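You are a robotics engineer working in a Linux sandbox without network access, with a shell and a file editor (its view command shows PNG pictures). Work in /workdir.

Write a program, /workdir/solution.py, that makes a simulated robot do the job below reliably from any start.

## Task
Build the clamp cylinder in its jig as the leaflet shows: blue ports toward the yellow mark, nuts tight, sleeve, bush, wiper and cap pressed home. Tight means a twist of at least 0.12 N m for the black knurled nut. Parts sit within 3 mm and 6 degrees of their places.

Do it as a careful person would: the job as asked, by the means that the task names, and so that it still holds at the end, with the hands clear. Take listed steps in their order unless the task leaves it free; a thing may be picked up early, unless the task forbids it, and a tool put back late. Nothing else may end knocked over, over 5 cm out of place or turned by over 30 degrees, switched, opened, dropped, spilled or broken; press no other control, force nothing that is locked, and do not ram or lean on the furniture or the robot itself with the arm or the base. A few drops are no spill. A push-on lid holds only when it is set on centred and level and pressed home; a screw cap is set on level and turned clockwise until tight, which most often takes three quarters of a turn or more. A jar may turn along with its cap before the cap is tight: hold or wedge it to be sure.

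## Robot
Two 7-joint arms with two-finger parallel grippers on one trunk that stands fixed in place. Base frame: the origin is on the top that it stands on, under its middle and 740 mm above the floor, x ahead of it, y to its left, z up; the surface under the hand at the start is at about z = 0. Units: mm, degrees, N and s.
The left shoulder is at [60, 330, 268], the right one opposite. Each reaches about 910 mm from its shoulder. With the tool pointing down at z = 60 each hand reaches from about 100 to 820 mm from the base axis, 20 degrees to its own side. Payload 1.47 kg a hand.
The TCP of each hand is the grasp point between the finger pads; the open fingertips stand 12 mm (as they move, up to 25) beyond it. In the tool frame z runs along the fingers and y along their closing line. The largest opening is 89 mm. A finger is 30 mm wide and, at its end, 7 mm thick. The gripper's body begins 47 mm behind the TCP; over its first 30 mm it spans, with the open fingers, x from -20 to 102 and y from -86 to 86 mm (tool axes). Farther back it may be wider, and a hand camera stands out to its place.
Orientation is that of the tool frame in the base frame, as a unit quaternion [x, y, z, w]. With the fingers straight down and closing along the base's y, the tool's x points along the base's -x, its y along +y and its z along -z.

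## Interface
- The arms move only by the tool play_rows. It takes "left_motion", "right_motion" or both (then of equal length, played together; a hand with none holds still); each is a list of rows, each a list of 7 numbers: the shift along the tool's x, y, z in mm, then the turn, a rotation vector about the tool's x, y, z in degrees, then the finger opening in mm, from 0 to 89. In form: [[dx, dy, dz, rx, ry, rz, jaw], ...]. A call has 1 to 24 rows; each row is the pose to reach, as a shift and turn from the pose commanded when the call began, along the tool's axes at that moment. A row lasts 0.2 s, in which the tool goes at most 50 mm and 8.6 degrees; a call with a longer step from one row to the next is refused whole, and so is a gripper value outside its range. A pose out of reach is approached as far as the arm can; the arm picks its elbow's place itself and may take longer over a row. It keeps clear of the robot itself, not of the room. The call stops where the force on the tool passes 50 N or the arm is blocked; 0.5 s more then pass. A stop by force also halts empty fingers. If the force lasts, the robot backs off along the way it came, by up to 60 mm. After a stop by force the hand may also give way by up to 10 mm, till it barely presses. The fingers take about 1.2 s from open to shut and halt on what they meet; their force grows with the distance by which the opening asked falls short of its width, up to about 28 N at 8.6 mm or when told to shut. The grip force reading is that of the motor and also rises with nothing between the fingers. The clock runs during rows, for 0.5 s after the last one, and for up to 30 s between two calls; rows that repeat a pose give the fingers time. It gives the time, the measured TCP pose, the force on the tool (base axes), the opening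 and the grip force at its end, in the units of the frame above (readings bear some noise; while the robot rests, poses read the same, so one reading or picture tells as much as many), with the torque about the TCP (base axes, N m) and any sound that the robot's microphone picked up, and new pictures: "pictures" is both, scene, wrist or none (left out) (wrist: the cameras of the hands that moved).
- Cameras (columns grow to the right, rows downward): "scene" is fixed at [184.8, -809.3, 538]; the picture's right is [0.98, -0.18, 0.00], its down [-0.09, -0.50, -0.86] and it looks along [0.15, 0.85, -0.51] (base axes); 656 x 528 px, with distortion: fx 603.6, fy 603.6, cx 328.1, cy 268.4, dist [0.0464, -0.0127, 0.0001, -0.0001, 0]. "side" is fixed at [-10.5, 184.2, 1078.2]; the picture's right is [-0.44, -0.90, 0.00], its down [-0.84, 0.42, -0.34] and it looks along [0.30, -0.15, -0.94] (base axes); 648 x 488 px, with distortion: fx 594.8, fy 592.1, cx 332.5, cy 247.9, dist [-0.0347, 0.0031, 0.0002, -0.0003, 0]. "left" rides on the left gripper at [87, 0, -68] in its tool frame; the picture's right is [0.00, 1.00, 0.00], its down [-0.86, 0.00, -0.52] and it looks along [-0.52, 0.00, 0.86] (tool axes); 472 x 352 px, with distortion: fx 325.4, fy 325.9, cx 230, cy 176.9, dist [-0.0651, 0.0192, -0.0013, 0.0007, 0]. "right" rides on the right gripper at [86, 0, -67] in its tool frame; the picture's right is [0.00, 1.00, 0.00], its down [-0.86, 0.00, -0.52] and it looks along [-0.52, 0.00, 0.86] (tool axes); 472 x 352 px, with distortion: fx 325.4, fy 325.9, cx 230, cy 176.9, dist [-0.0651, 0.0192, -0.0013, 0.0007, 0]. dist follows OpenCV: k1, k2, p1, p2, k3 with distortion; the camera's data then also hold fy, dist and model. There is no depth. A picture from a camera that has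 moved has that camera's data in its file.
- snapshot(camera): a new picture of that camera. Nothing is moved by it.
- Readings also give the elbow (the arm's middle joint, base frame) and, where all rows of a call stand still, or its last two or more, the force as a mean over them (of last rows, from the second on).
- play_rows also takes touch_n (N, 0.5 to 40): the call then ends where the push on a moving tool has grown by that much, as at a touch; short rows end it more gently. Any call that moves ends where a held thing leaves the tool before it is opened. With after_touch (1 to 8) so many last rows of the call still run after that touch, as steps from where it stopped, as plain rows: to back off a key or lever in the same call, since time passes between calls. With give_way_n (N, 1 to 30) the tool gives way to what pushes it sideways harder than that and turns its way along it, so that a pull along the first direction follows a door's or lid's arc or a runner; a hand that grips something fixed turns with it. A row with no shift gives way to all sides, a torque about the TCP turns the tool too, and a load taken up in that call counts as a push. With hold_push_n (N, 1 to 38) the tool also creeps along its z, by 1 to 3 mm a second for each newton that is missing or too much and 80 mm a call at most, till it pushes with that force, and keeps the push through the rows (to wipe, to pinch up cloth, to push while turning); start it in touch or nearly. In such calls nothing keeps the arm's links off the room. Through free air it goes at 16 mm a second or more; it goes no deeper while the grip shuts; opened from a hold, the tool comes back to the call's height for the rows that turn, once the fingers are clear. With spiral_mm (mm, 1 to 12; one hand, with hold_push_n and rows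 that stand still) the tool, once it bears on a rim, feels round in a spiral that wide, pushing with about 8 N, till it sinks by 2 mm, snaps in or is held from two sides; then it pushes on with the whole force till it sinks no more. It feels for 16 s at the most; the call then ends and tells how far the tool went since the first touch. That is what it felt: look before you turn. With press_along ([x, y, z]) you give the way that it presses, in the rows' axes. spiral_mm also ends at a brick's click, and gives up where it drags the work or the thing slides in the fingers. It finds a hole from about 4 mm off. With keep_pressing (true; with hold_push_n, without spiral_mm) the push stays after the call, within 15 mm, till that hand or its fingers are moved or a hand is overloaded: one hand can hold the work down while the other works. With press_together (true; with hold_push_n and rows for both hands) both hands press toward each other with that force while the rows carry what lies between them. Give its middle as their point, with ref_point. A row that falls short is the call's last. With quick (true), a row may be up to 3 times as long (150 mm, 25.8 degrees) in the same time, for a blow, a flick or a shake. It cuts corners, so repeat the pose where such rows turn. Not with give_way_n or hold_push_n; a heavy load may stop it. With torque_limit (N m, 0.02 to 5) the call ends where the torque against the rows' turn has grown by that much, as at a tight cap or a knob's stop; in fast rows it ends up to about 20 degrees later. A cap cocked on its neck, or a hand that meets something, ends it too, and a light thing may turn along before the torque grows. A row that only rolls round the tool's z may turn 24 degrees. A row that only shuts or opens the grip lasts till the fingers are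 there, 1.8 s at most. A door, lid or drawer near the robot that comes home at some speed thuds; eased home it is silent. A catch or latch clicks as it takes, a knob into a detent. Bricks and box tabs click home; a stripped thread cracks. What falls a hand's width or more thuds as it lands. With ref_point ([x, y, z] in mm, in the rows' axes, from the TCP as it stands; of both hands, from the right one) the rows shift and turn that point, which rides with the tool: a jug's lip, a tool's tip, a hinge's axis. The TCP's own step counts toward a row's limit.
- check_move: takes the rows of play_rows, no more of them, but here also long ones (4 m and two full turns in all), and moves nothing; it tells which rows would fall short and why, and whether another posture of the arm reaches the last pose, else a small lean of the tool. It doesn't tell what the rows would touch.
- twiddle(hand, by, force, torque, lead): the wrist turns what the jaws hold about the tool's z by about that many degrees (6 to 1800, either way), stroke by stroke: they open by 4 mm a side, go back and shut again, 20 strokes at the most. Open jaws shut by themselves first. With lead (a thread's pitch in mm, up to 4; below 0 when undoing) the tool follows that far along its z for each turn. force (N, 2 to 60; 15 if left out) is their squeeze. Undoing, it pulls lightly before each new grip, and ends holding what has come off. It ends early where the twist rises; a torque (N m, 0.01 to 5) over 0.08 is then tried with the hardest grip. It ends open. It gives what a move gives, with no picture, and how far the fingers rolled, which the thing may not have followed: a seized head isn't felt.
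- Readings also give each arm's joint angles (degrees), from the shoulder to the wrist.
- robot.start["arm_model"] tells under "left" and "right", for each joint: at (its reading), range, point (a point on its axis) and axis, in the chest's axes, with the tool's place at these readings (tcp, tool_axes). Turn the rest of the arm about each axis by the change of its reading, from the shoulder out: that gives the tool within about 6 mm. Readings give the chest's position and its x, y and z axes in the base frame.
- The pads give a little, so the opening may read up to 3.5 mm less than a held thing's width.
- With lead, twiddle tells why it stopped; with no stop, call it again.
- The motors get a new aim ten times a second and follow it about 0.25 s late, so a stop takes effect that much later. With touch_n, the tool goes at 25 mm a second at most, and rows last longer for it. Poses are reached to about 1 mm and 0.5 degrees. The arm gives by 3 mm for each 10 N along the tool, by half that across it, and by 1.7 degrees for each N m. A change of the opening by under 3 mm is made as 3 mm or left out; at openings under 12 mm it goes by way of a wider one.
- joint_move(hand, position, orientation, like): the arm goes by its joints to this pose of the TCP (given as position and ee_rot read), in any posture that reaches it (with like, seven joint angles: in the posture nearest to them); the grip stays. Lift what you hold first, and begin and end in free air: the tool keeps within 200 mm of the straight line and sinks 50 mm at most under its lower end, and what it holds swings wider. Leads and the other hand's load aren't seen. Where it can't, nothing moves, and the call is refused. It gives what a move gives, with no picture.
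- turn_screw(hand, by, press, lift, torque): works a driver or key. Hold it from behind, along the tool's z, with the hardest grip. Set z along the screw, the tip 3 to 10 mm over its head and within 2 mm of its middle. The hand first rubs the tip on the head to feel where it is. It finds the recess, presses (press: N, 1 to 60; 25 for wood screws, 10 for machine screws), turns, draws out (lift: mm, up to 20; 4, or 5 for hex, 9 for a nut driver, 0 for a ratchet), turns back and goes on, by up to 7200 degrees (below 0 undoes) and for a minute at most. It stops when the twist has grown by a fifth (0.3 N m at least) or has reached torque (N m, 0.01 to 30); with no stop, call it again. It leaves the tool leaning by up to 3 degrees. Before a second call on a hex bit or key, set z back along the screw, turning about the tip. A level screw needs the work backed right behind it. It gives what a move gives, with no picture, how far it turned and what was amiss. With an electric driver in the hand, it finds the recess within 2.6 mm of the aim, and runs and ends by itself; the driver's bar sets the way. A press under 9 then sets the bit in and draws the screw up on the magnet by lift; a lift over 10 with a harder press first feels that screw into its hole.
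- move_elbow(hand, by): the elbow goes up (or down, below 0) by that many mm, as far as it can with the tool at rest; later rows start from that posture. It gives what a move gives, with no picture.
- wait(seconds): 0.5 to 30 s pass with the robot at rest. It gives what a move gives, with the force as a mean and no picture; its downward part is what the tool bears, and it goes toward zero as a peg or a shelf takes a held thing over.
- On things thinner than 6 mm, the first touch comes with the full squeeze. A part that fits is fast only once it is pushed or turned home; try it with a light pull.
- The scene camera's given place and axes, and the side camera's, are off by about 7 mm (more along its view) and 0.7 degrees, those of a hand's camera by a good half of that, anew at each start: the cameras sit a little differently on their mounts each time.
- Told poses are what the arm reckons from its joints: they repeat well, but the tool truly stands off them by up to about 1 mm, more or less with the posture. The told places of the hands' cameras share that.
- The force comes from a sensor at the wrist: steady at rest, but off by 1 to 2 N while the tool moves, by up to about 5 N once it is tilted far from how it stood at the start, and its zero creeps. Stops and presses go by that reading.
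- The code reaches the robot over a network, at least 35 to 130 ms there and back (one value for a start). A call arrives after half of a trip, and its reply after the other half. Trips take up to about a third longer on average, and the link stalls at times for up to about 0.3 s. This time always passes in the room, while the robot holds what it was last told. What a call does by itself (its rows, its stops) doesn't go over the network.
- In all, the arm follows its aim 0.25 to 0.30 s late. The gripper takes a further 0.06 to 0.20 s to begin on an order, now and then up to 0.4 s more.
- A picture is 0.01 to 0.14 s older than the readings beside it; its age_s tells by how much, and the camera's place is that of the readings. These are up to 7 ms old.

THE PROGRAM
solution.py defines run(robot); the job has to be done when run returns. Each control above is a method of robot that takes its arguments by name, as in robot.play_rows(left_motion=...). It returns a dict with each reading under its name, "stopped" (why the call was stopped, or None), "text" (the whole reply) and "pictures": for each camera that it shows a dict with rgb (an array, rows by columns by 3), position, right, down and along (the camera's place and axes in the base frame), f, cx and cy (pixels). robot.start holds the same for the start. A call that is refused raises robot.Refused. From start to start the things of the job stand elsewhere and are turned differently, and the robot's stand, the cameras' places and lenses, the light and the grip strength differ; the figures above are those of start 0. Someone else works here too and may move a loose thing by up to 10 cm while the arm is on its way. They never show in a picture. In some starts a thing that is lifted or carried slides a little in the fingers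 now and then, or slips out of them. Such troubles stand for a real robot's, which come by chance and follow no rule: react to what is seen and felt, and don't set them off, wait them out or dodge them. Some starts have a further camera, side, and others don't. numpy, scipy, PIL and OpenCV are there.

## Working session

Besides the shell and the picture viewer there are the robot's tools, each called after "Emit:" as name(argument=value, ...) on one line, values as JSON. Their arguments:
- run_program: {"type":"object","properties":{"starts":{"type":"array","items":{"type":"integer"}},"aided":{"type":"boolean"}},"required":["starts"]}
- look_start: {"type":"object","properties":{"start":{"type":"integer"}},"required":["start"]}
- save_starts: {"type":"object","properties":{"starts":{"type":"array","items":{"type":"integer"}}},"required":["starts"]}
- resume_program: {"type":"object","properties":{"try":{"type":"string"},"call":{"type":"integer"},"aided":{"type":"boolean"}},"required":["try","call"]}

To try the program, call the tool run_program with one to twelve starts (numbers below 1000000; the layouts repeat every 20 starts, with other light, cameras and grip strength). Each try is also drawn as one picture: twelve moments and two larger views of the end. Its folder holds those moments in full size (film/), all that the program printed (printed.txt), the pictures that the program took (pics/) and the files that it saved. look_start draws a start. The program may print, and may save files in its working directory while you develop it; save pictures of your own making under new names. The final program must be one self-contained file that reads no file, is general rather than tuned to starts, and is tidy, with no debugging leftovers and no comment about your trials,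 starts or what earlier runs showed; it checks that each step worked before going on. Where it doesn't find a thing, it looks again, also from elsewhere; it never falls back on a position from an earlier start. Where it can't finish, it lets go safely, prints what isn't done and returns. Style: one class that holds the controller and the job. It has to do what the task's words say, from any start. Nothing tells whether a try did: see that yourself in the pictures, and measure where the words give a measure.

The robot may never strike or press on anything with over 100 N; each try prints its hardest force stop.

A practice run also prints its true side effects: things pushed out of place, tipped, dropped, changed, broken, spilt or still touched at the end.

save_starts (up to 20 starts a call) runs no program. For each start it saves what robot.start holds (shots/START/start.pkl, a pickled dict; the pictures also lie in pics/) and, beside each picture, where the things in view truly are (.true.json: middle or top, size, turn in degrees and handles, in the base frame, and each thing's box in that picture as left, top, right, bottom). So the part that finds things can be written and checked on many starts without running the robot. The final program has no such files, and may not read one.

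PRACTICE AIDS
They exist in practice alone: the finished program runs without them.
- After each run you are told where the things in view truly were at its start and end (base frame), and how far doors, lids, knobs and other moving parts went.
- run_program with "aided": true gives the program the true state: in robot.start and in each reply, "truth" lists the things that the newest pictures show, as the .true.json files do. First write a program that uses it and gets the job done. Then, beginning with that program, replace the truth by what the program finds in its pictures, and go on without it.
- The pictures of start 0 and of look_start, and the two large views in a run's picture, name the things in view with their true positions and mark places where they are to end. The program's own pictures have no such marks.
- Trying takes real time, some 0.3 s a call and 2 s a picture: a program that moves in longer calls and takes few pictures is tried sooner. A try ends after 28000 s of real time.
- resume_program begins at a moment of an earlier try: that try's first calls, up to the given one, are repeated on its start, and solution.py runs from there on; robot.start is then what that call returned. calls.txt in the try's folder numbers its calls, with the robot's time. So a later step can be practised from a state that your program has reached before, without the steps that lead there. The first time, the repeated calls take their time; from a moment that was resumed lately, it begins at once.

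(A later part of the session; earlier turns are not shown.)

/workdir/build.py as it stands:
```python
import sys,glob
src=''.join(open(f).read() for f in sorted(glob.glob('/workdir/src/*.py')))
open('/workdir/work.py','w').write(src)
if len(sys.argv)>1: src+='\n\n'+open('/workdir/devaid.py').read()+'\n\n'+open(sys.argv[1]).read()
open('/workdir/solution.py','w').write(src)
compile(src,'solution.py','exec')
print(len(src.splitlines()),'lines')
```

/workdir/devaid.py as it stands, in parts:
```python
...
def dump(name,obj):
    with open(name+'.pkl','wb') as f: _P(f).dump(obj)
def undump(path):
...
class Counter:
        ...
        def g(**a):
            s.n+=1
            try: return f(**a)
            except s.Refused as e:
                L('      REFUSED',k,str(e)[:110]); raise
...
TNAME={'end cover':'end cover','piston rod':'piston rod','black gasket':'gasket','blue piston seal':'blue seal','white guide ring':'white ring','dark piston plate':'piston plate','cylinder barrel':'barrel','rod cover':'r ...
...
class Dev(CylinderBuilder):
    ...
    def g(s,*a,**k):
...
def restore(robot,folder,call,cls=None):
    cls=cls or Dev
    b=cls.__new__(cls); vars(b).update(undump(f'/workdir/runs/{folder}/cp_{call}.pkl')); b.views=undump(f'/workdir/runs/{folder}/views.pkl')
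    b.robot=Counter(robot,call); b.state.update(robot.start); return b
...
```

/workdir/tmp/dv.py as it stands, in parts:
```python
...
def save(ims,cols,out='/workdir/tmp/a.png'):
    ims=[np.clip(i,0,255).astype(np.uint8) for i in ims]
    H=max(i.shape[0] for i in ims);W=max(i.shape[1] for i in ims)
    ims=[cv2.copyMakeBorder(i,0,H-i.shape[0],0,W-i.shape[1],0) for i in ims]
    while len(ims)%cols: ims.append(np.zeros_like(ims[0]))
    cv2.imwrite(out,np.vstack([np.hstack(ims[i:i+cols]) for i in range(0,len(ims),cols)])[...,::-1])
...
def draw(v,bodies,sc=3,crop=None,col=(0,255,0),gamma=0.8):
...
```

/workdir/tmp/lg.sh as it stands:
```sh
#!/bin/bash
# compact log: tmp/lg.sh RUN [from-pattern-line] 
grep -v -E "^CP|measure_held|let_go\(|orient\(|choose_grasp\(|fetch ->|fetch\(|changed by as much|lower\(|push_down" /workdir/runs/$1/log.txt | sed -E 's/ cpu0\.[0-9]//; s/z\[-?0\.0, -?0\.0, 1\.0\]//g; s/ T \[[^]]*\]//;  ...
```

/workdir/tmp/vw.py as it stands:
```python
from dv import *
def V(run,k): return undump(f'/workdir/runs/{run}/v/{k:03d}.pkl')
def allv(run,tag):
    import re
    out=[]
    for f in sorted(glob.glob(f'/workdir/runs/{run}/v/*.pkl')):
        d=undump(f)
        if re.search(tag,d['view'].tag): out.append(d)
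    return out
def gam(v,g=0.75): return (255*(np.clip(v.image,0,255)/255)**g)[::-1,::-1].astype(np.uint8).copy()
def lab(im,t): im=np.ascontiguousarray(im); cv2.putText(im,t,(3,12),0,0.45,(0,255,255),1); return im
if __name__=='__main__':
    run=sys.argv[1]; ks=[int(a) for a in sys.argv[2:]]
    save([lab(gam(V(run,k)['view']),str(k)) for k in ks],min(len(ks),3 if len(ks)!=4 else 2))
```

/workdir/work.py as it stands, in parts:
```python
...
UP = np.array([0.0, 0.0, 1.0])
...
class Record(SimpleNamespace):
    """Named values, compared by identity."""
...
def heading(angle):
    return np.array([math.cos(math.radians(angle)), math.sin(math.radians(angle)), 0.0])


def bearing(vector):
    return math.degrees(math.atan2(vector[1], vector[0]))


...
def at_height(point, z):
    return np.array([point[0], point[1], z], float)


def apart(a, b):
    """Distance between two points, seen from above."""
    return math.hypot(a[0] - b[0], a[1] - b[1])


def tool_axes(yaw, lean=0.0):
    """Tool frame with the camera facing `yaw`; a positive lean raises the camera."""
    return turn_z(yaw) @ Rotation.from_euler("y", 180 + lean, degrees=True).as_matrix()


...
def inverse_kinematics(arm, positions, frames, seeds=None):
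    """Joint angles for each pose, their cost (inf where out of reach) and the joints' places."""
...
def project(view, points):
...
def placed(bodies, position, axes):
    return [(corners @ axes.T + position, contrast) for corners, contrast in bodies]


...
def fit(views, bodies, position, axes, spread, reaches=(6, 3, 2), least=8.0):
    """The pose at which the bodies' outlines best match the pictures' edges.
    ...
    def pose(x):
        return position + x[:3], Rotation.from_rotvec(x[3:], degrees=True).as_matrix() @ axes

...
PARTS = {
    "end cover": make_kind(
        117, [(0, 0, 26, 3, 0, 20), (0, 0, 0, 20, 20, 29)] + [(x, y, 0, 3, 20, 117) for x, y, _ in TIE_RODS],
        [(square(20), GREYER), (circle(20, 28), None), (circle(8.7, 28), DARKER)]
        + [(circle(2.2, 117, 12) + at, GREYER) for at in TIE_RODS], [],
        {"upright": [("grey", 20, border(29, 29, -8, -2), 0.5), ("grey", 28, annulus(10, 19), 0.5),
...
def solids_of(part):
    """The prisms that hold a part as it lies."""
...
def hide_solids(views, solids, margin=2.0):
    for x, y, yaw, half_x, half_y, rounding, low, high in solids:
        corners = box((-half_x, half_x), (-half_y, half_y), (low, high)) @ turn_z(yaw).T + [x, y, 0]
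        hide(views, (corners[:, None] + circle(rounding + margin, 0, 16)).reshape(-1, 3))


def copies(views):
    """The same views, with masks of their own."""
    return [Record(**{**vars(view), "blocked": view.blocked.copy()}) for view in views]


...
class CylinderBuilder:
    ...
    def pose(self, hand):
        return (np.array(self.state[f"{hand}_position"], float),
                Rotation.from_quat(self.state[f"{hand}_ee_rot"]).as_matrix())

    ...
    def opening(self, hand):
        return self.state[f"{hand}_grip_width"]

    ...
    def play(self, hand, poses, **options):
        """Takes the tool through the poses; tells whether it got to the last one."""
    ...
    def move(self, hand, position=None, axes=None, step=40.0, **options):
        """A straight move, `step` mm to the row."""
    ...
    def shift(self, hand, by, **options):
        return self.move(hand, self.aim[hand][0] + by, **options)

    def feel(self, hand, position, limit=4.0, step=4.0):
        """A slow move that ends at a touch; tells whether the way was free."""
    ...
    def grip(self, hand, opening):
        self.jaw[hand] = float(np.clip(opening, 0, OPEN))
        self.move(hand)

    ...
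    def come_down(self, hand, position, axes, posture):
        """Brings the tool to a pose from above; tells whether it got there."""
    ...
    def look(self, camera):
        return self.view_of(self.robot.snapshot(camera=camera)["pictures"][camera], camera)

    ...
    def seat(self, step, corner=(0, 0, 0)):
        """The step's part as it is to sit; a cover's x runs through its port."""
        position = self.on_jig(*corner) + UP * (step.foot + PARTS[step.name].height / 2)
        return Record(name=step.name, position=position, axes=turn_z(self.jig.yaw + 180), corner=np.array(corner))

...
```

```bash
cd /workdir; for r in runs/040_* runs/042_*; do echo == $r; grep -h "HELD" $r/log.txt | sed -E 's/ +/ /g; s/ HELD //; s/ m0.*true//' | tr '\n' ';' | cut -c1-1200; echo; done; tmp/lg.sh 042_start0 | sed -n '/install(blue/,/Traceback/p' | grep -v "^look_at\|^inspect\|^measure True\|^station\|^choose\|^add_parts" | awk '{k=$0; sub(/^look [0-9]+ /,"",k); if(k!=p) print; p=k}' | cut -c1-140 | head -70
```

```text
== runs/040_start10

== runs/040_start15

== runs/040_start16

== runs/040_start17

== runs/042_start0
end cover [-0.6 -0.6 -0.2] 0;gasket [-0.8 0.2 -0.1] 0;piston rod [-12.6 0. 3.4] 8;blue seal [-0.9 -0.5 0.6] 1;white ring [-0.7 0.1 -0.2] 0;piston plate [-0.9 -0.2 -0.2] 0;

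== runs/042_start10
end cover [ 0.2 0.4 -0. ] 0;gasket [-0.2 0.1 0.7] 0;piston rod [-1.6 0.4 0.9] 0;blue seal [-0.3 0.7 0.9] 0;white ring [-1.1 0.1 -0. ] 0;piston plate [ 0.3 -0.4 -1.2] 0;sleeve [-0.3 0.3 -0.9] 0;barrel [-0.2 0.2 -0.5] 0;gasket [-0.3 0.2 1. ] 0;rod cover [-0.3 -0.2 1.3] 0;nut [ 0.6 -0.2 0.2] 179;nut [-0.3 0.2 1.1] 1;nut [ 0.2 -0.2 1.3] 178;nut [-0.5 -0.3 1.2] 1;nut [-0.4 -0.1 0.1] 178;nut [ 0. -0.2 0.9] 2;nut [-9.8 31.2 47.8] 0;nut [-36.8 -42.9 10.6] 0;bush [ 1.5 0.1 -0.6] 0;wiper [-0.4 0.3 0.8] 1;cap [-0.5 -0.2 -0.7] 0;

== runs/042_start13
end cover [-1.2 -0.3 6.4] 1;end cover [-0.3 -0.4 0.8] 0;gasket [-0.9 -0.2 2.3] 1;piston rod [ 0.7 -0.1 1.1] 0;blue seal [-0.9 -0.9 0.8] 0;white ring [-0.9 -0.7 1.8] 0;piston plate [ 0.4 -0.1 -0.2] 0;sleeve [0. 0.1 0.7] 0;barrel [-1.1 0.2 0.2] 0;barrel [-0.3 -0.3 1.1] 0;barrel [-0.7 -0.3 0.6] 0;barrel [-1.5 0.1 1.3] 0;barrel [-0.8 -0.3 0.5] 0;

== runs/042_start2
end cover [-0.3 -0.3 0.6] 0;gasket [-0.4 0.2 0.9] 0;piston rod [2.8 0.7 0.2] 0;blue seal [-1. 0.3 0.8] 1;white ring [-1. -0.3 0.1] 0;piston plate [ 0.4 0.2 -1.6] 0;sleeve [ 0.4 -0.3 -0.5] 0;barrel [-1.1 0.4 1.7] 0;gasket [ 0.3 -0.6 -0. ] 0;rod cover [-1.5 -0.2 0.8] 0;nut [-0.8 0.4 0.5] 0;nut [-0.7 -0.1 -0.5] 1;nut [-0.1 -0.7 0.6] 2;nut [-36.6 37.7 -22.7] 0;bush [-0.2 0.2 -1.1] 0;wiper [-1.1 -0.4 0.2] 0;cap [ 0. 0. -0.5] 0;

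== runs/042_start9
end cover [-0.8 -0.3 0.5] 1;gasket [-0.8 -0.2 0.7] 0;piston rod [-1. -0.1 1.1] 0;blue seal [-1.2 0. 0.4] 0;white ring [-0.5 -0.2 -0.5] 0;piston plate [ 0.5 0.4 -1.3] 0;sleeve [-0.3 -0.5 0.2] 1;barrel [-0.8 0.5 0.5] 0;gasket [0.2 0.4 0. ] 0;rod cover [-1.3 -0. 0.8] 0;nut [-0.2 0.6 0.3] 1;nut [-0.2 -0. 1. ] 1;nut [-0.4 1. 0.6] 1;nut [24.1 43.6 28. ] 0;nut [-36.5 -37.2 -22.7] 0;bush [ 0.2 -0.5 0.1] 0;wiper [ 0.3 -0.5 -0.2] 0;cap [-0.3 0.4 -0.6] 0;

install(blue seal) t392
pick(blue seal@[285.7 473.5 29.1] , grasp(left yaw180 lean0 aside0 d5.5 o51 c0.8)) t392
look 92 left piston [-8.0, -11.0, 94.0]t13
feel->True to [286.7 473.3 48. ] t 404.0 [286.9 473.3 48.3] e [ 0.2 -0. 0.3] F [0.1, 0.7, 0.2] w 50.8 
look 94 left piston [-8.0, -11.0, 94.0]t13
pick -> True
insert(blue seal) t407
look 95 left piston [-8.0, -11.0, 94.0]t13 blue se[-1.0, 0.0, 179.0]t1
HELD blue seal m0.54 fit [-1.8 0.1 0.8] pitch 0.9 true [-0.9 -0.5 0.6] 1
feel->False to [350. 50.1 110.3] t 417.3 [350.6 50.2 180.9] e [0.2 0.9 1.1] F [0.1, 0.7, 2.8] w 34.1 
feel->False to [348.7 50.1 110.3] t 420.9 [348.6 50.2 180.7] e [-0.7 -0.2 0.8] F [0.3, 1.0, 2.3] w 34.1 
feel->False to [351.3 50.1 110.3] t 424.5 [350.2 50.4 180.4] e [-1. 0. 0.8] F [0.4, 0.9, 2.1] w 34.1 
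feel->False to [350. 48.9 110.3] t 428.2 [349.3 48.7 180.2] e [-0.5 0.1 1.1] F [0.1, 0.8, 2.5] w 34.1 
feel->False to [350. 51.3 110.3] t 431.8 [349.9 51.2 180.3] e [ 0.1 -0.2 0.9] F [0.2, 0.8, 2.4] w 34.1 
feel->False to [347.4 50.1 110.3] t 439.5 [347.1 50.3 173.2] e [0.1 0. 0.9] F [0.3, 1.2, 2.6] w 33.5 
feel->True to [346.1 50.1 110.3] t 448.6 [346.4 50.6 110.4] e [0.3 0.5 0.1] F [1.4, 0.7, 1.1] w 37.5 
lower -> 0.14
let_go -> blue seal@[346.3 50.7 91.1] 
look 96 left blue se[-2.0, -1.0, 54.0]t24
insert -> True
install(white ring) t453
pick(white ring@[269.3 391. 28.3] , grasp(left yaw15 lean0 aside0 d5.5 o51 c3.1)) t453
look 97 left blue se[-2.0, -1.0, 54.0]t24
feel->True to [268.8 390.9 48.3] t 468.1 [268.7 390.9 48.6] e [-0.1 -0. 0.3] F [-0.1, 1.0, 0.5] w 50.8 
look 99 left blue se[-2.0, -1.0, 54.0]t24
pick -> True
insert(white ring) t472
look 100 left blue se[-2.0, -1.0, 54.0]t24 white r[-1.0, 0.0, 179.0]t0
find_lost() t478
search([349.7 49.8 198.3], fn) t478
HEARD 482.4 thud
look 101 left blue se[-2.0, -1.0, 54.0]t24
pick(white ring@[540.1 146.8 -4.3] , grasp(left yaw30 lean0 aside0 d-6.3 o51 c2.3)) t487
look 105 left blue se[-2.0, -1.0, 54.0]t24
feel->True to [542.5 146.2 23. ] t 500.2 [542.6 146.5 22.8] e [ 0.1 0.3 -0.2] F [-0.1, 0.9, 0.4] w 50.8 
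look 107 left blue se[-2.0, -1.0, 54.0]t24
pick -> True
insert(white ring) t505
look 108 left blue se[-2.0, -1.0, 54.0]t24 white r[3.0, 0.0, 184.0]t180
find_lost() t512
search([349.7 50.2 206.2], fn) t512
HEARD 516.1 thud
look 109 left blue se[-2.0, -1.0, 54.0]t24
pick(white ring@[435.9 11.4 -3.3] , grasp(right yaw165 lean0 aside0 d-5.3 o45 c2.8)) t516
look 110 right blue se[-2.0, -1.0, 54.0]t24
feel->True to [436.4 11.5 28. ] t 532.8 [436.4 11.2 28. ] e [ 0. -0.3 0. ] F [-0.1, 0.0, 0.4] w 45.3 
pick -> False
pick(white ring@[436.4 11.5 3. ] , grasp(right yaw15 lean0 aside0 d1.0 o51 c2.7)) t538
look 112 right blue se[-2.0, -1.0, 54.0]t24
feel->False to [435. 12.5 20.9] t 553.9 [435.4 12.9 22.7] e [0.2 0.3 1. ] F [-0.8, -0.3, 3.0] w 51.5 
look 114 right blue se[-2.0, -1.0, 54.0]t24
pick -> True
insert(white ring) t558
look 115 right blue se[-2.0, -1.0, 54.0]t24 white r[0.0, -1.0, 179.0]t0
HELD white ring m0.42 fit [ 1.6 -0.1 0.2] pitch -4.6 true [-0.7 0.1 -0.2] 0
feel->True to [350. 49.3 110.4] t 569.5 [350.2 49.2 109.9] e [ 0.2 -0.1 -0.5] F [-0.1, 0.2, 0.4] w 38.4 
lower -> -0.47
let_go -> white ring@[350.2 49.6 88.5] 
look 116 right white r[-3.0, -1.0, 60.0]t24
insert -> True
install(piston plate) t574
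pick(piston plate@[462.8 438.3 29.2] , grasp(left yaw180 lean0 aside0 d5.5 o50 c0.0)) t574
look 117 left white r[-3.0, -1.0, 60.0]t24
feel->True to [462.3 438.7 46.8] t 588.2 [462.4 438.5 46.9] e [ 0.1 -0.2 0.1] F [-0.1, 1.1, 0.6] w 49.9 
look 119 left white r[-3.0, -1.0, 60.0]t24
pick -> True
insert(piston plate) t592
look 120 left white r[-3.0, -1.0, 60.0]t24 piston [-1.0, 0.0, 180.0]t0
HELD piston plate m0.93 fit [-1.2 -0.1 -0.3] pitch 2.4 true [-0.9 -0.2 -0.2] 0
feel->True to [349.7 50.2 110.1] t 602.2 [349.9 50.2 110.5] e [0.2 0. 0.4] F [-0.2, 1.1, 0.0] w 37.2 
```

```bash
cd /workdir/tmp; python3 - <<'E'
from vw import *
ims=[]
for r,k in [('044_start0',k) for k in (2,3,4,5,9,13,15)]+[('042_start0',67),('042_start0',68)]:
    v=V(r,k)['view']; im=gam(v,0.45)[0:190,140:350]; ims.append(lab(cv2.resize(im,None,fx=2.2,fy=2.2,interpolation=cv2.INTER_CUBIC),f'{r[:3]} {k} z{v.tool[0][2]}'))
save(ims,3)
E
```

```text
(no output)
```

View /workdir/tmp/a.png

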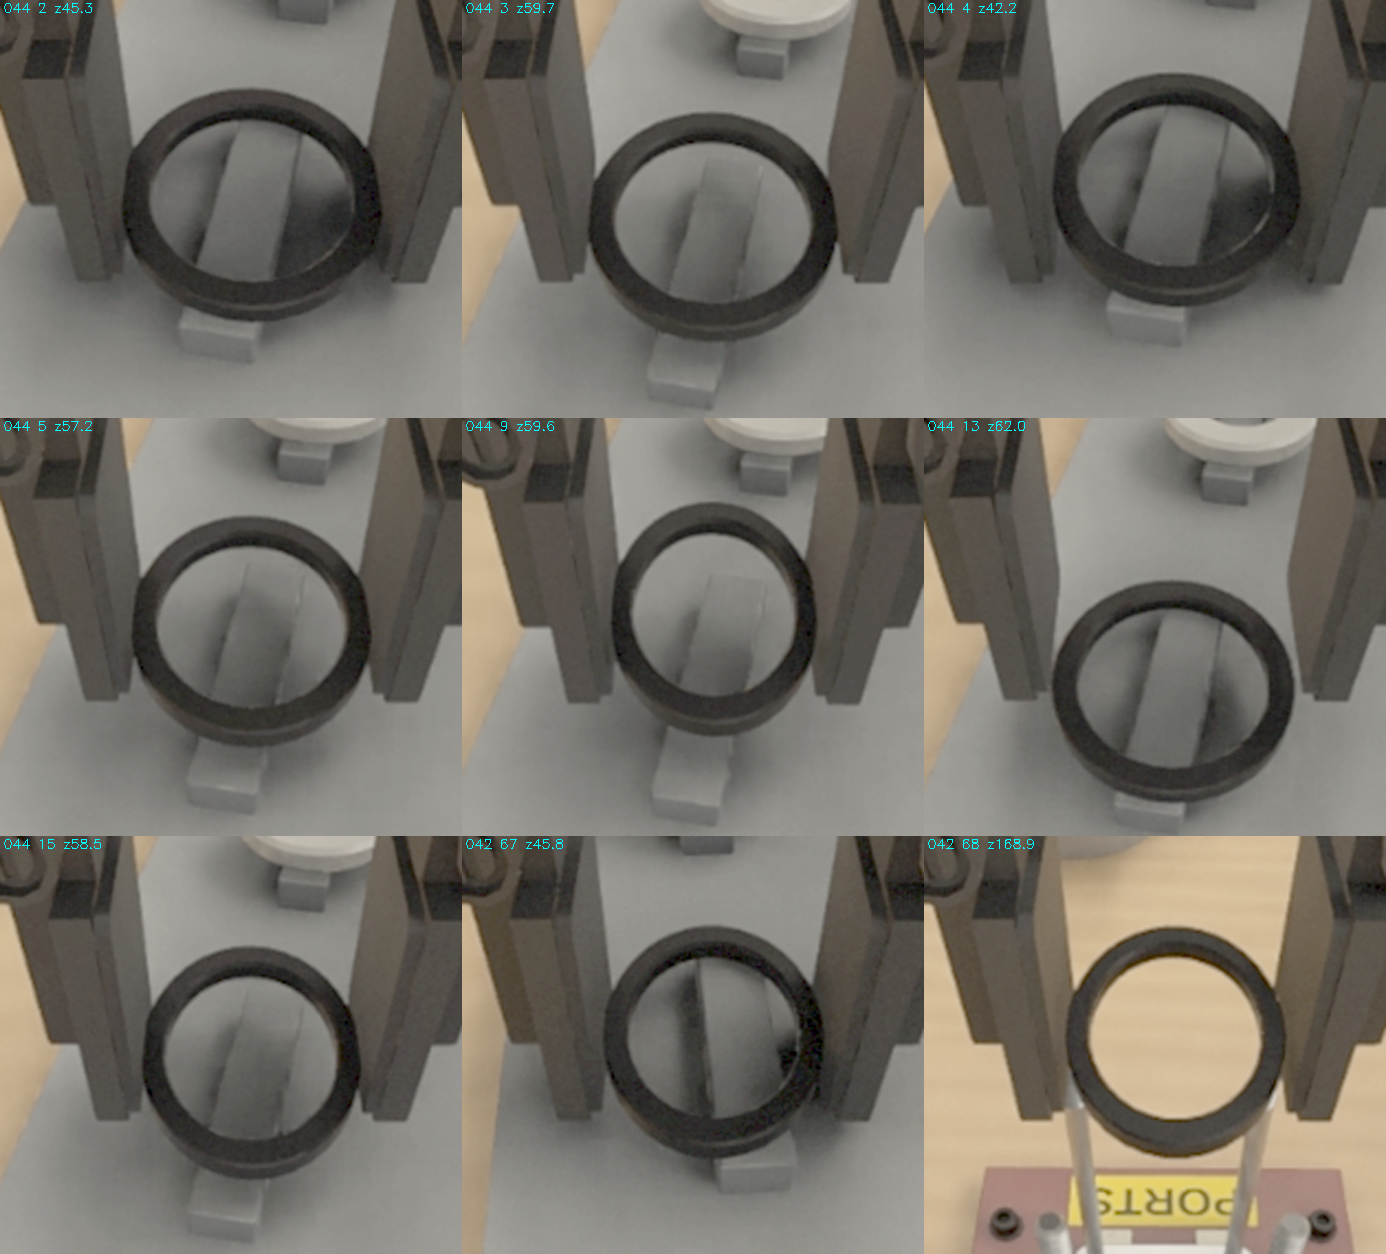

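```bash
cd /workdir; cat > tmp/e1.py <<'E'
def run(robot):
    b=restore(robot,'042_start0',59); b.robot.n=70; b.keep=False
    h='left'; b.aim[h]=b.pose(h); b.jaw[h]=64; p0,R0=b.pose(h)
    def tr():
        v=b.look(h); g=[t for t in v.truth if 'gasket' in t['name']]; return np.array(min(g,key=lambda t:apart(t['centre'],(358,374)))['centre'])
    for yaw in (180,165,172,187):
        out=[]
        for w,wait in ((44,1),(36,1),(28,1),(22,1),(36,8),(36,1)):
            c=tr(); b.move(h,at_height(c,45.2),tool_axes(yaw))
            b.grip(h,w); b.play(h,[b.aim[h]]*wait); f=b.state[h+'_grasp_force']; z0=b.pose(h)[0][2]
            b.shift(h,UP*15,step=8); g=tr(); lag=b.pose(h)[0][2]-z0-(g[2]-28)
            out.append(f'w{w}/{wait} f{f} lag{lag:.0f}')
            if g[2]>29: b.shift(h,-UP*(g[2]-28.5),step=8)
            b.grip(h,64)
        print(yaw,out)
E
python3 build.py tmp/e1.py
```

```text
2031 lines
```

Emit:
resume_program(try="042_start0", call=68, aided=true)

```text
start 0: the program ran to its end; ended at 272 s after 192 calls; force stops 0; side effects: none; picture: runs/045_start0/film.png
truly, at the start (base frame, mm): end cover middle [300.0, 251.0, 59.0], turned 146.0 degrees; piston rod middle [589.0, 384.0, 13.0], turned 77.0 degrees; black gasket middle [374.0, 456.0, 28.0], turned -101.0 degrees; black gasket middle [358.0, 374.0, 28.0], turned -101.0 degrees; blue piston seal middle [286.0, 474.0, 29.0], turned -101.0 degrees; white guide ring middle [270.0, 391.0, 29.0], turned -101.0 degrees; dark piston plate middle [463.0, 439.0, 29.0], turned -101.0 degrees; cylinder barrel middle [482.0, 125.0, 28.0], turned -18.0 degrees; rod cover middle [453.0, -164.0, 14.0], turned -77.0 degrees; brass cushion sleeve middle [270.0, -333.0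, 7.0], turned -102.0 degrees; bronze rod bush middle [318.0, -61.0, 12.0], turned 70.0 degrees; green wiper ring middle [320.0, -240.0, 30.0], turned -90.0 degrees; red thread cap middle [195.0, -151.0, 9.0], turned 123.0 degrees; black knurled nut middle [408.0, -292.0, 8.0], turned -137.0 degrees; black knurled nut middle [506.0, -287.0, 8.0], turned -173.0 degrees; black knurled nut middle [220.0, -350.0, 8.0], turned 81.0 degrees
truly, at the end (base frame, mm): end cover middle [350.0, 50.0, 69.0], turned -90.0 degrees; piston rod middle [589.0, 384.0, 13.0], turned 77.0 degrees; black gasket middle [374.0, 456.0, 28.0], turned -101.0 degrees; black gasket middle [357.0, 374.0, 28.0], turned -94.0 degrees; blue piston seal middle [286.0, 474.0, 29.0], turned -101.0 degrees; white guide ring middle [270.0, 391.0, 29.0], turned -101.0 degrees; cylinder barrel middle [482.0, 125.0, 28.0], turned -18.0 degrees; rod cover middle [453.0, -164.0, 14.0], turned -77.0 degrees; brass cushion sleeve middle [270.0, -333.0, 7.0], turned -102.0 degrees; bronze rod bush middle [318.0, -61.0, 12.0], turned 70.0 degrees; green wiper ring middle [320.0, -240.0, 30.0], turned -90.0 degrees; red thread cap middle [195.0, -151.0, 9.0], turned 123.0 degrees; black knurled nut middle [408.0, -292.0, 8.0], turned -137.0 degrees; black knurled nut middle [506.0, -287.0, 8.0], turned -173.0 degrees; black knurled nut middle [220.0, -350.0, 8.0], turned 81.0 degrees; black knurled nut middle [198.0, -315.0, 7.0], turned 125.0 degrees
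180 ['w44/1 f1.0 lag5', 'w36/1 f1.7 lag3', 'w28/1 f2.8 lag-0', 'w22/1 f9.5 lag-0', 'w36/8 f1.3 lag8', 'w36/1 f1.8 lag6']
165 ['w44/1 f0.9 lag8', 'w36/1 f1.8 lag0', 'w28/1 f3.5 lag0', 'w22/1 f9.8 lag-0', 'w36/8 f1.1 lag0', 'w36/1 f0.8 lag0']
172 ['w44/1 f0.4 lag11', 'w36/1 f1.1 lag6', 'w28/1 f3.3 lag0', 'w22/1 f9.6 lag0', 'w36/8 f1.5 lag-0', 'w36/1 f1.8 lag0']
187 ['w44/1 f0.5 lag4', 'w36/1 f1.2 lag0', 'w28/1 f3.0 lag0', 'w22/1 f8.2 lag-0', 'w36/8 f1.0 lag4', 'w36/1 f1.2 lag4']
```

```bash
cd /workdir
grep "^CP" runs/042_start13/log.txt | head -3; cat > tmp/e2.py <<'E'
def run(robot):
    b=restore(robot,'042_start13',CALL); b.keep=False
    h='left'; name='cylinder barrel'
    def tr():
        v=b.look(h); g=[t for t in v.truth if t['name']==name]; return g[0] if g else None
    part=[p for p in b.loose if p.name=='barrel'][0]; c=part.position.copy(); R=tool_axes(105)
    post=inverse_kinematics(b.arms[h],at_height(c,60)[None],R[None])[0][0]
    b.come_down(h,at_height(c,130),R,post)
    for n in range(26):
        b.grip(h,64); t=tr()
        if t is None or t['tilt']>5: print('gone',t); return
        c=np.array(t['centre']); b.move(h,at_height(c,130),R); b.move(h,at_height(c,48),step=20); b.grip(h,38); b.move(h)
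        def rel():
            t=tr(); p,A=b.pose(h); return np.r_[np.array(t['centre'])-p,t['yaw'],t['tilt']] if t else np.zeros(5)
        r0=rel(); out=[]; t0=b.state['time']
        for p in (at_height(c,63),at_height(c,130),at_height(c,200),at_height(c,200)+[60,40,0],at_height(c,200),at_height(c,130),at_height(c,75)):
            b.move(h,p); r=rel()-r0
            if np.abs(r).max()>2 or b.state['stopped']: out.append(f't{b.state["time"]-t0:.1f} z{b.pose(h)[0][2]:.0f} {r.round().tolist()} {(b.state["stopped"] or "")[:60]}'); r0=r0+r
            if b.opening(h)<42: break
        if out: print(n,out)
        if b.opening(h)>42: b.feel(h,at_height(c,46),4.0)
        b.grip(h,64); b.move(h,at_height(b.aim[h][0],150))
E
C=$(grep "^CP clear" runs/042_start13/log.txt | awk '{print $4}'); sed -i "s/CALL/$C/" tmp/e2.py; python3 build.py tmp/e2.py; echo $C
```

```text
CP clear call 36 t 41.9
CP end cover call 36 t 41.9
CP gasket call 164 t 201.2
2038 lines
36
```

Emit:
resume_program(try="042_start13", call=36, aided=true)

```text
start 13: the program ran to its end; ended at 287 s after 295 calls; force stops 0; side effects: none; picture: runs/046_start13/film.png
truly, at the start (base frame, mm): end cover middle [536.0, 385.0, 59.0], turned 9.0 degrees; piston rod middle [533.0, 221.0, 64.0], turned -158.0 degrees; black gasket middle [330.0, 350.0, 28.0], turned -107.0 degrees; black gasket middle [306.0, 269.0, 28.0], turned -107.0 degrees; blue piston seal middle [244.0, 376.0, 29.0], turned -107.0 degrees; white guide ring middle [219.0, 296.0, 29.0], turned -107.0 degrees; dark piston plate middle [416.0, 323.0, 29.0], turned -107.0 degrees; cylinder barrel middle [212.0, 102.0, 28.0], turned -112.0 degrees; rod cover middle [554.0, -53.0, 14.0], turned -78.0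 degrees; brass cushion sleeve middle [429.0, -253.0, 7.0], turned 176.0 degrees; bronze rod bush middle [509.0, 141.0, 12.0], turned 64.0 degrees; green wiper ring middle [370.0, -190.0, 30.0], turned -90.0 degrees; red thread cap middle [253.0, -95.0, 8.0], turned 110.0 degrees; black knurled nut middle [251.0, -177.0, 8.0], turned 111.0 degrees; black knurled nut middle [513.0, 12.0, 8.0], turned 62.0 degrees; black knurled nut middle [376.0, -308.0, 8.0], turned 1.0 degrees
truly, at the end (base frame, mm): end cover middle [536.0, 385.0, 59.0], turned 9.0 degrees; piston rod middle [533.0, 221.0, 64.0], turned -158.0 degrees; black gasket middle [330.0, 350.0, 28.0], turned -107.0 degrees; black gasket middle [306.0, 269.0, 28.0], turned -107.0 degrees; blue piston seal middle [244.0, 376.0, 29.0], turned -107.0 degrees; white guide ring middle [219.0, 296.0, 29.0], turned -107.0 degrees; dark piston plate middle [416.0, 323.0, 29.0], turned -107.0 degrees; cylinder barrel middle [149.0, 84.0, 24.0], turned -81.0 degrees; rod cover middle [554.0, -53.0, 14.0], turned -78.0 degrees; brass cushion sleeve middle [429.0, -253.0, 7.0], turned 176.0 degrees; bronze rod bush middle [509.0, 141.0, 12.0], turned 64.0 degrees; green wiper ring middle [370.0, -190.0, 30.0], turned -90.0 degrees; red thread cap middle [253.0, -95.0, 8.0], turned 110.0 degrees; black knurled nut middle [251.0, -177.0, 8.0], turned 111.0 degrees; black knurled nut middle [513.0, 12.0, 8.0], turned 62.0 degrees; black knurled nut middle [376.0, -308.0, 8.0], turned 1.0 degrees
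1 ['t2.9 z130 [-1.0, 0.0, -1.0, 3.0, 0.0] ']
7 ['t6.2 z200 [1.0, -1.0, -2.0, 0.0, 0.0] ']
9 ['t8.3 z75 [-0.0, 1.0, -6.0, 0.0, 0.0] ']
11 ['t2.2 z130 [-45.0, -7.0, -78.0, 21.0, 76.0] ', 't3.0 z139 [-20.0, -2.0, -17.0, 7.0, 14.0] stopped in row 1 (left hand): the held thing left the tool; ']
gone {'name': 'cylinder barrel', 'centre': [149.0, 84.0, 24.0], 'size': [47.0, 47.0, 56.0], 'yaw': -81.0, 'tilt': 90, 'foot_top_z': [-8.0, 55.0]}
```

```bash
cd /workdir; cd tmp; cat > t20.py <<'E'
from vw import *
import pickle
D=[]
for r in ['040_start10','040_start15','040_start16','040_start17','042_start0','042_start2','042_start9','042_start10','042_start13']:
    for d in allv(r,'inspect'):
        d['run']=r; D.append(d)
dump('/workdir/data/insp',D); print(len(D))
E
python3 t20.py; python3 - <<'E'
from vw import *
D=undump('/workdir/data/insp.pkl')
ims=[]
for r in ['042_start0','042_start9','042_start13','040_start16']:
    for d in [d for d in D if d['run']==r and len(d['built']) in (2,3,4,5,6,7)][:6]:
        v=d['view']; s=d['built'][-1]; p=project(v,at_height(s.position,55)); x,y=p.round().astype(int)
        im=cv2.getRectSubPix(np.clip(255*(v.image.clip(0,255)/255)**0.75,0,255).astype(np.uint8),(116,116),(float(x),float(y)))[::-1,::-1]
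        ims.append(lab(cv2.resize(im,None,fx=2,fy=2,interpolation=cv2.INTER_CUBIC),f'{r[-2:]} {s.name} {v.k}'))
    while len(ims)%6: ims.append(ims[-1]*0)
save(ims,6)
E
```

```text
52
```

View /workdir/tmp/a.png

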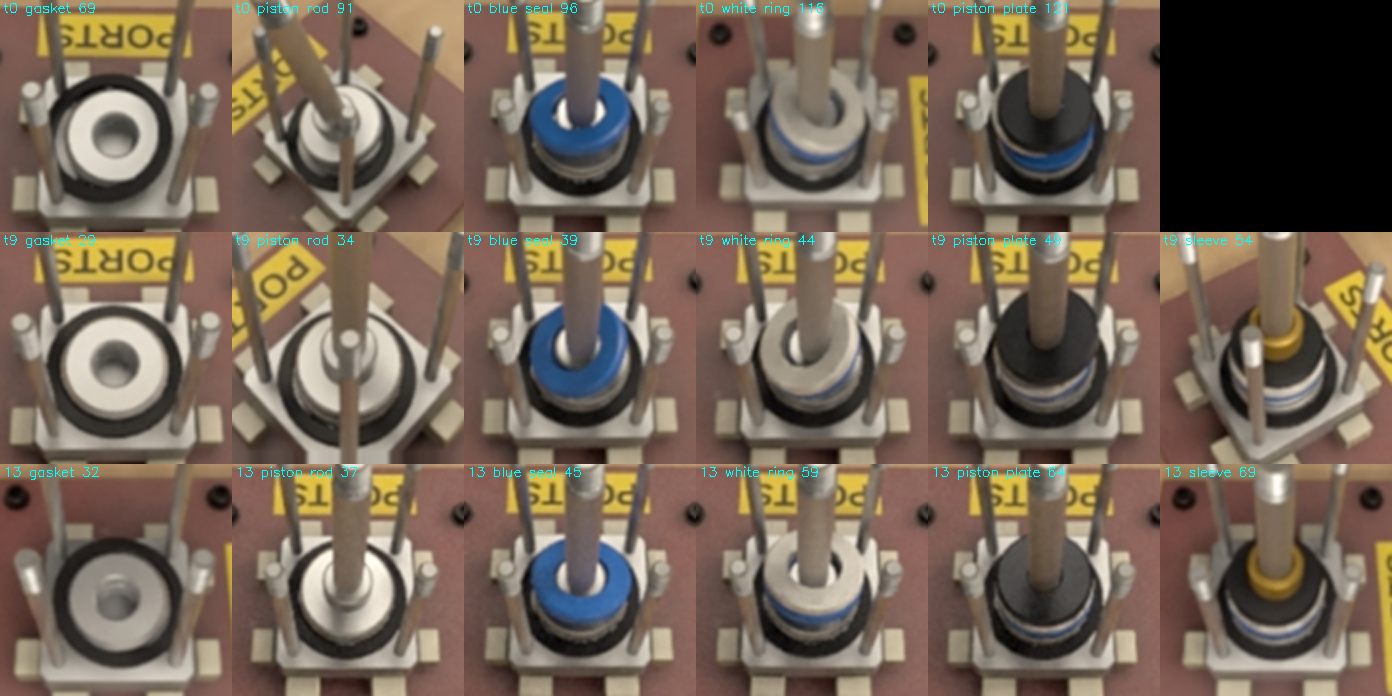

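```bash
cd /workdir/tmp; cat > t21.py <<'E'
from vw import *
D=undump('/workdir/data/insp.pkl')
def ring_pose(views,seat,built):
    kind=PARTS[seat.name]; views=copies(views)
    for v in views:
        for p in built:
            for s in solids_of(p):
                if s[7]>100 and s[5]<7 and s[7]>seat.position[2]+20 and (s[5]>4 or (np.array(s[:2])-seat.position[:2])@(v.origin-seat.position)[:2]>0):
                    hide_solids([v],[s[:6]+[seat.position[2]+(8 if s[5]>4 else -10),s[7]]],1.0)
    bore={'gasket':21.3,'piston plate':0}.get(seat.name,10.8)
    bodies=kind.upright
    G=[(seat.position,np.eye(3),(1,1,1,1.5,1.5,0))]
    tilt,up={'gasket':(11,4.5),'piston plate':(10,6)}.get(seat.name,(22,6.5))
    for az in range(0,360,45):
        G.append((seat.position+UP*up-heading(az)*(3 if seat.name=='gasket' else 1.5),Rotation.from_rotvec(heading(az-90)*tilt,degrees=True).as_matrix(),(1.5,1.5,1.5,5,5,0)))
    F=[fit(views,bodies,*g,(5,3,2)) for g in G]
    return F,views
ims=[]
for d in D:
    s=d['built'][-1]
    if not PARTS[s.name].on_bar or s.name=='wiper': continue
    v=d['view']; s=Record(**vars(s)); s.position=s.position+d['jig_by'][v.camera]-d['jig'].middle
    F,vs=ring_pose([v],s,d['built'])
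    T=min([t for t in v.truth if TNAME.get(t['name'])==s.name],key=lambda t:np.linalg.norm(t['centre']-s.position),default=None)
    b=max(F[1:],key=lambda f:f.match)
    print(d['run'][4:],s.name,'true',T and (np.array(T['centre'])-s.position).round(0),T and T['tilt'],f'| flat m{F[0].match:.2f} t{F[0].tilt:.0f}',(F[0].position-s.position).round(0),f'| best m{b.match:.2f} t{b.tilt:.0f} az{bearing(-b.axes[:,2]):.0f}',(b.position-s.position).round(0),[f'{f.match:.2f}' for f in F[1:]])
    b=max(F,key=lambda f:f.match)
    ims.append(cv2.resize(draw(v,placed(PARTS[s.name].upright,b.position,b.axes),3,12),(230,210)))
save(ims,6)
E
python3 t21.py | sed "s/'//g"
```

```text
start0 gasket true [ 0. -4.  5.] 12 | flat m0.57 t0 [-1. -2.  0.] | best m0.92 t11 az81 [ 0. -4.  4.] [0.44, 0.92, 0.92, 0.89, 0.67, 0.71, 0.44, 0.34]
start0 blue seal true [-2. -1.  7.] 24 | flat m0.25 t0 [-1.  0.  1.] | best m0.87 t26 az20 [-2. -0.  7.] [0.86, 0.87, 0.49, 0.28, 0.33, 0.37, 0.31, 0.45]
start0 white ring true [-3. -1.  7.] 24 | flat m0.54 t0 [-2. -1.  0.] | best m0.80 t19 az9 [-2. -0.  7.] [0.80, 0.77, 0.25, 0.24, 0.26, 0.32, 0.33, 0.54]
start0 piston plate true [-1. -0.  5.] 9 | flat m0.64 t0 [-2.  0.  0.] | best m0.79 t13 az8 [0. 0. 5.] [0.79, 0.76, 0.62, 0.52, 0.44, 0.60, 0.64, 0.73]
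start2 gasket true [ 3. -1.  5.] 11 | flat m0.63 t1 [1. 1. 0.] | best m0.92 t12 az-172 [ 3. -0.  4.] [0.53, 0.59, 0.56, 0.91, 0.92, 0.90, 0.87, 0.51]
start2 blue seal true [-287.  -28.  -28.] 90 | flat m0.00 t0 [0. 0. 0.] | best m0.00 t22 az0 [-2.  0.  6.] [0.00, 0.00, 0.00, 0.00, 0.00, 0.00, 0.00, 0.00]
start2 white ring true [1. 0. 2.] 25 | flat m0.66 t1 [ 2.  0. -0.] | best m0.70 t21 az-142 [ 3. -0.  7.] [0.25, 0.28, 0.37, 0.62, 0.59, 0.70, 0.29, 0.25]
start2 piston plate true [-1.  0.  0.] 0 | flat m0.70 t0 [-1. -0. -0.] | best m0.61 t11 az-133 [-0. -2.  5.] [0.56, 0.56, 0.50, 0.52, 0.60, 0.61, 0.59, 0.54]
start2 gasket true [0. 0. 0.] 0 | flat m0.88 t1 [ 1.  0. -0.] | best m0.90 t3 az-93 [ 1. -1.  2.] [0.87, 0.88, 0.90, 0.88, 0.87, 0.43, 0.41, 0.38]
start9 gasket true [-1. -1.  0.] 0 | flat m0.87 t0 [-1. -0.  0.] | best m0.92 t4 az2 [ 0. -1.  4.] [0.84, 0.87, 0.85, 0.85, 0.92, 0.92, 0.87, 0.92]
start9 blue seal true [-1. -1.  7.] 26 | flat m0.46 t0 [-1.  0.  0.] | best m0.88 t26 az83 [-1. -1.  7.] [0.54, 0.84, 0.88, 0.56, 0.46, 0.46, 0.28, 0.42]
start9 white ring true [-1. -2.  8.] 26 | flat m0.42 t0 [ 0. -0.  0.] | best m0.70 t20 az93 [ 1. -0.  7.] [0.16, 0.48, 0.70, 0.66, 0.36, 0.33, 0.26, 0.22]
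start9 piston plate true [-1.  1. 11.] 11 | flat m0.39 t0 [-2. -1.  0.] | best m0.62 t10 az-144 [-2.  1.  7.] [0.59, 0.43, 0.47, 0.32, 0.29, 0.62, 0.55, 0.48]
start9 gasket true [ 0. -1.  0.] 0 | flat m0.83 t1 [ 0. -0.  0.] | best m0.84 t3 az-30 [ 1. -0.  3.] [0.34, 0.34, 0.79, 0.84, 0.82, 0.84, 0.84, 0.35]
start10 gasket true [-0.  4.  5.] 12 | flat m0.55 t1 [-2.  3.  1.] | best m0.90 t8 az-93 [-1.  4.  4.] [0.90, 0.45, 0.48, 0.65, 0.65, 0.76, 0.90, 0.90]
start10 blue seal true [-0. -1.  7.] 23 | flat m0.70 t0 [-2.  0.  0.] | best m0.88 t20 az99 [-0.  0.  7.] [0.55, 0.73, 0.88, 0.84, 0.70, 0.74, 0.54, 0.47]
start10 white ring true [-0. -2.  7.] 22 | flat m0.54 t0 [-1. -1.  0.] | best m0.71 t21 az129 [-0. -0.  7.] [0.35, 0.44, 0.71, 0.71, 0.39, 0.62, 0.30, 0.16]
start10 piston plate true [-0.  0.  0.] 0 | flat m0.80 t0 [-1.  1.  0.] | best m0.79 t8 az44 [1. 1. 5.] [0.77, 0.79, 0.68, 0.63, 0.58, 0.66, 0.69, 0.73]
start10 gasket true [-0.  0.  0.] 0 | flat m0.87 t0 [-0.  0.  0.] | best m0.91 t3 az35 [1. 0. 3.] [0.51, 0.41, 0.91, 0.91, 0.89, 0.88, 0.88, 0.48]
start13 gasket true [-2. -0.  4.] 9 | flat m0.85 t1 [-0. -1.  0.] | best m0.92 t10 az6 [-1.  0.  4.] [0.92, 0.92, 0.92, 0.76, 0.60, 0.59, 0.90, 0.92]
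start13 blue seal true [-1.  1.  7.] 17 | flat m0.34 t0 [-2.  1.  1.] | best m0.85 t23 az-10 [-1.  1.  7.] [0.85, 0.52, 0.31, 0.49, 0.46, 0.45, 0.43, 0.74]
start13 white ring true [-3.  1.  7.] 17 | flat m0.39 t0 [-1.  1.  1.] | best m0.57 t12 az-88 [-3.  1.  8.] [0.52, 0.43, 0.41, 0.29, 0.42, 0.47, 0.57, 0.44]
start13 piston plate true [-0.  1.  0.] 0 | flat m0.72 t0 [ 0.  0. -0.] | best m0.77 t9 az-2 [2. 0. 4.] [0.77, 0.75, 0.66, 0.59, 0.57, 0.66, 0.66, 0.77]
```

View /workdir/tmp/a.png

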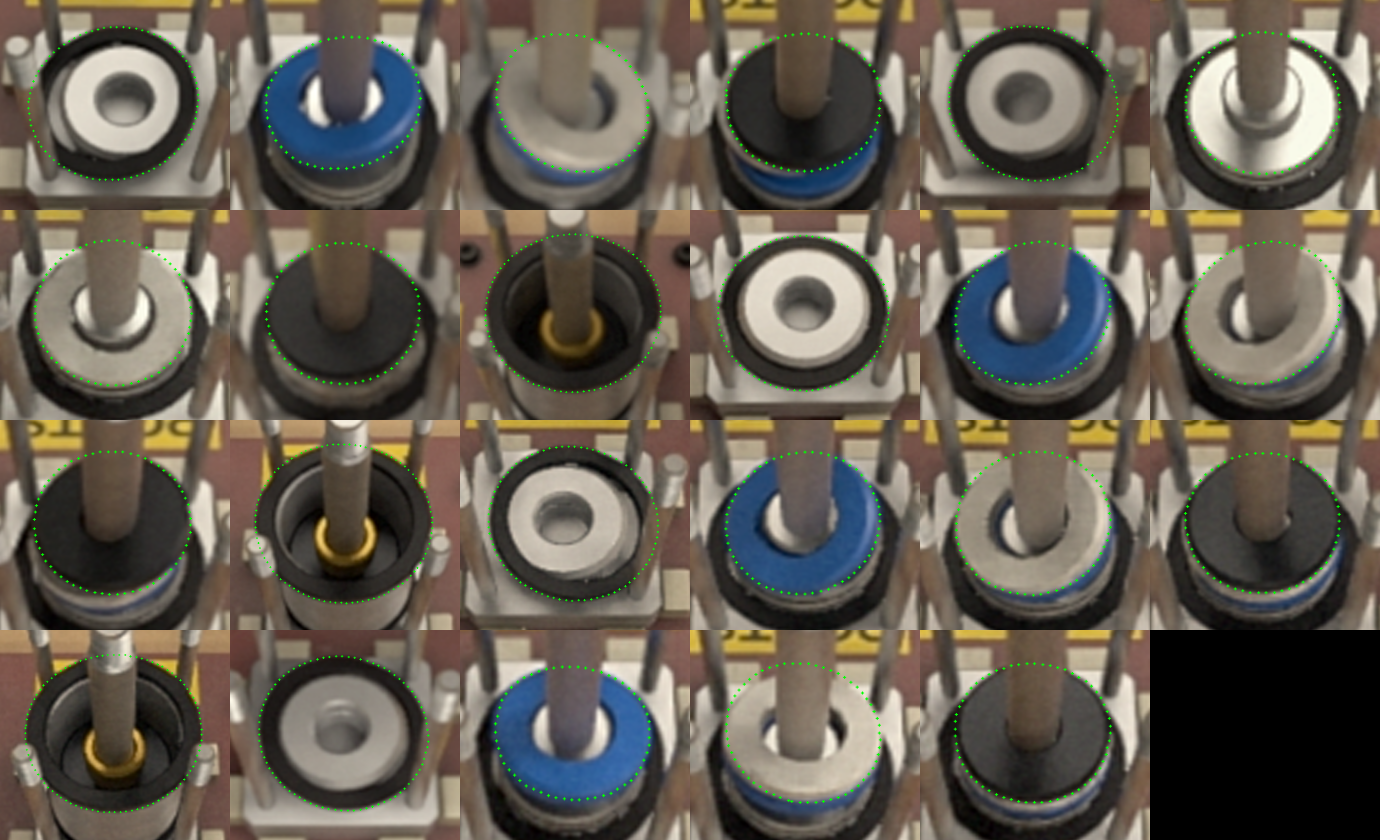

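```bash
cd /workdir; tmp/lg.sh 042_start0 | sed -n '/install(sleeve/,/Traceback/p' | cut -c1-160; grep -h "sleeve" runs/042_start9/log.txt | grep "HELD\|pick(" | cut -c1-200; cd tmp; python3 - <<'E'
from vw import *
ks=[d['view'].k for d in allv('042_start0','.') if d['view'].k>121]
print(ks)
save([lab(gam(V('042_start0',k)['view']),str(k)) for k in ks[:3]],3)
E
```

```text
install(sleeve) t606
move_aside(sleeve@[ 270.3 -330.5 3.3] z[1.0, -0.07, -0.02]) t606
move_aside -> False
free_up(sleeve@[ 270.3 -330.5 3.3] z[1.0, -0.07, -0.02]) t606
free_up -> False
Traceback (most recent call last):
[]Traceback (most recent call last):
  File "<stdin>", line 4, in <module>
  File "/workdir/tmp/dv.py", line 23, in save
    H=max(i.shape[0] for i in ims);W=max(i.shape[1] for i in ims)
ValueError: max() iterable argument is empty
```

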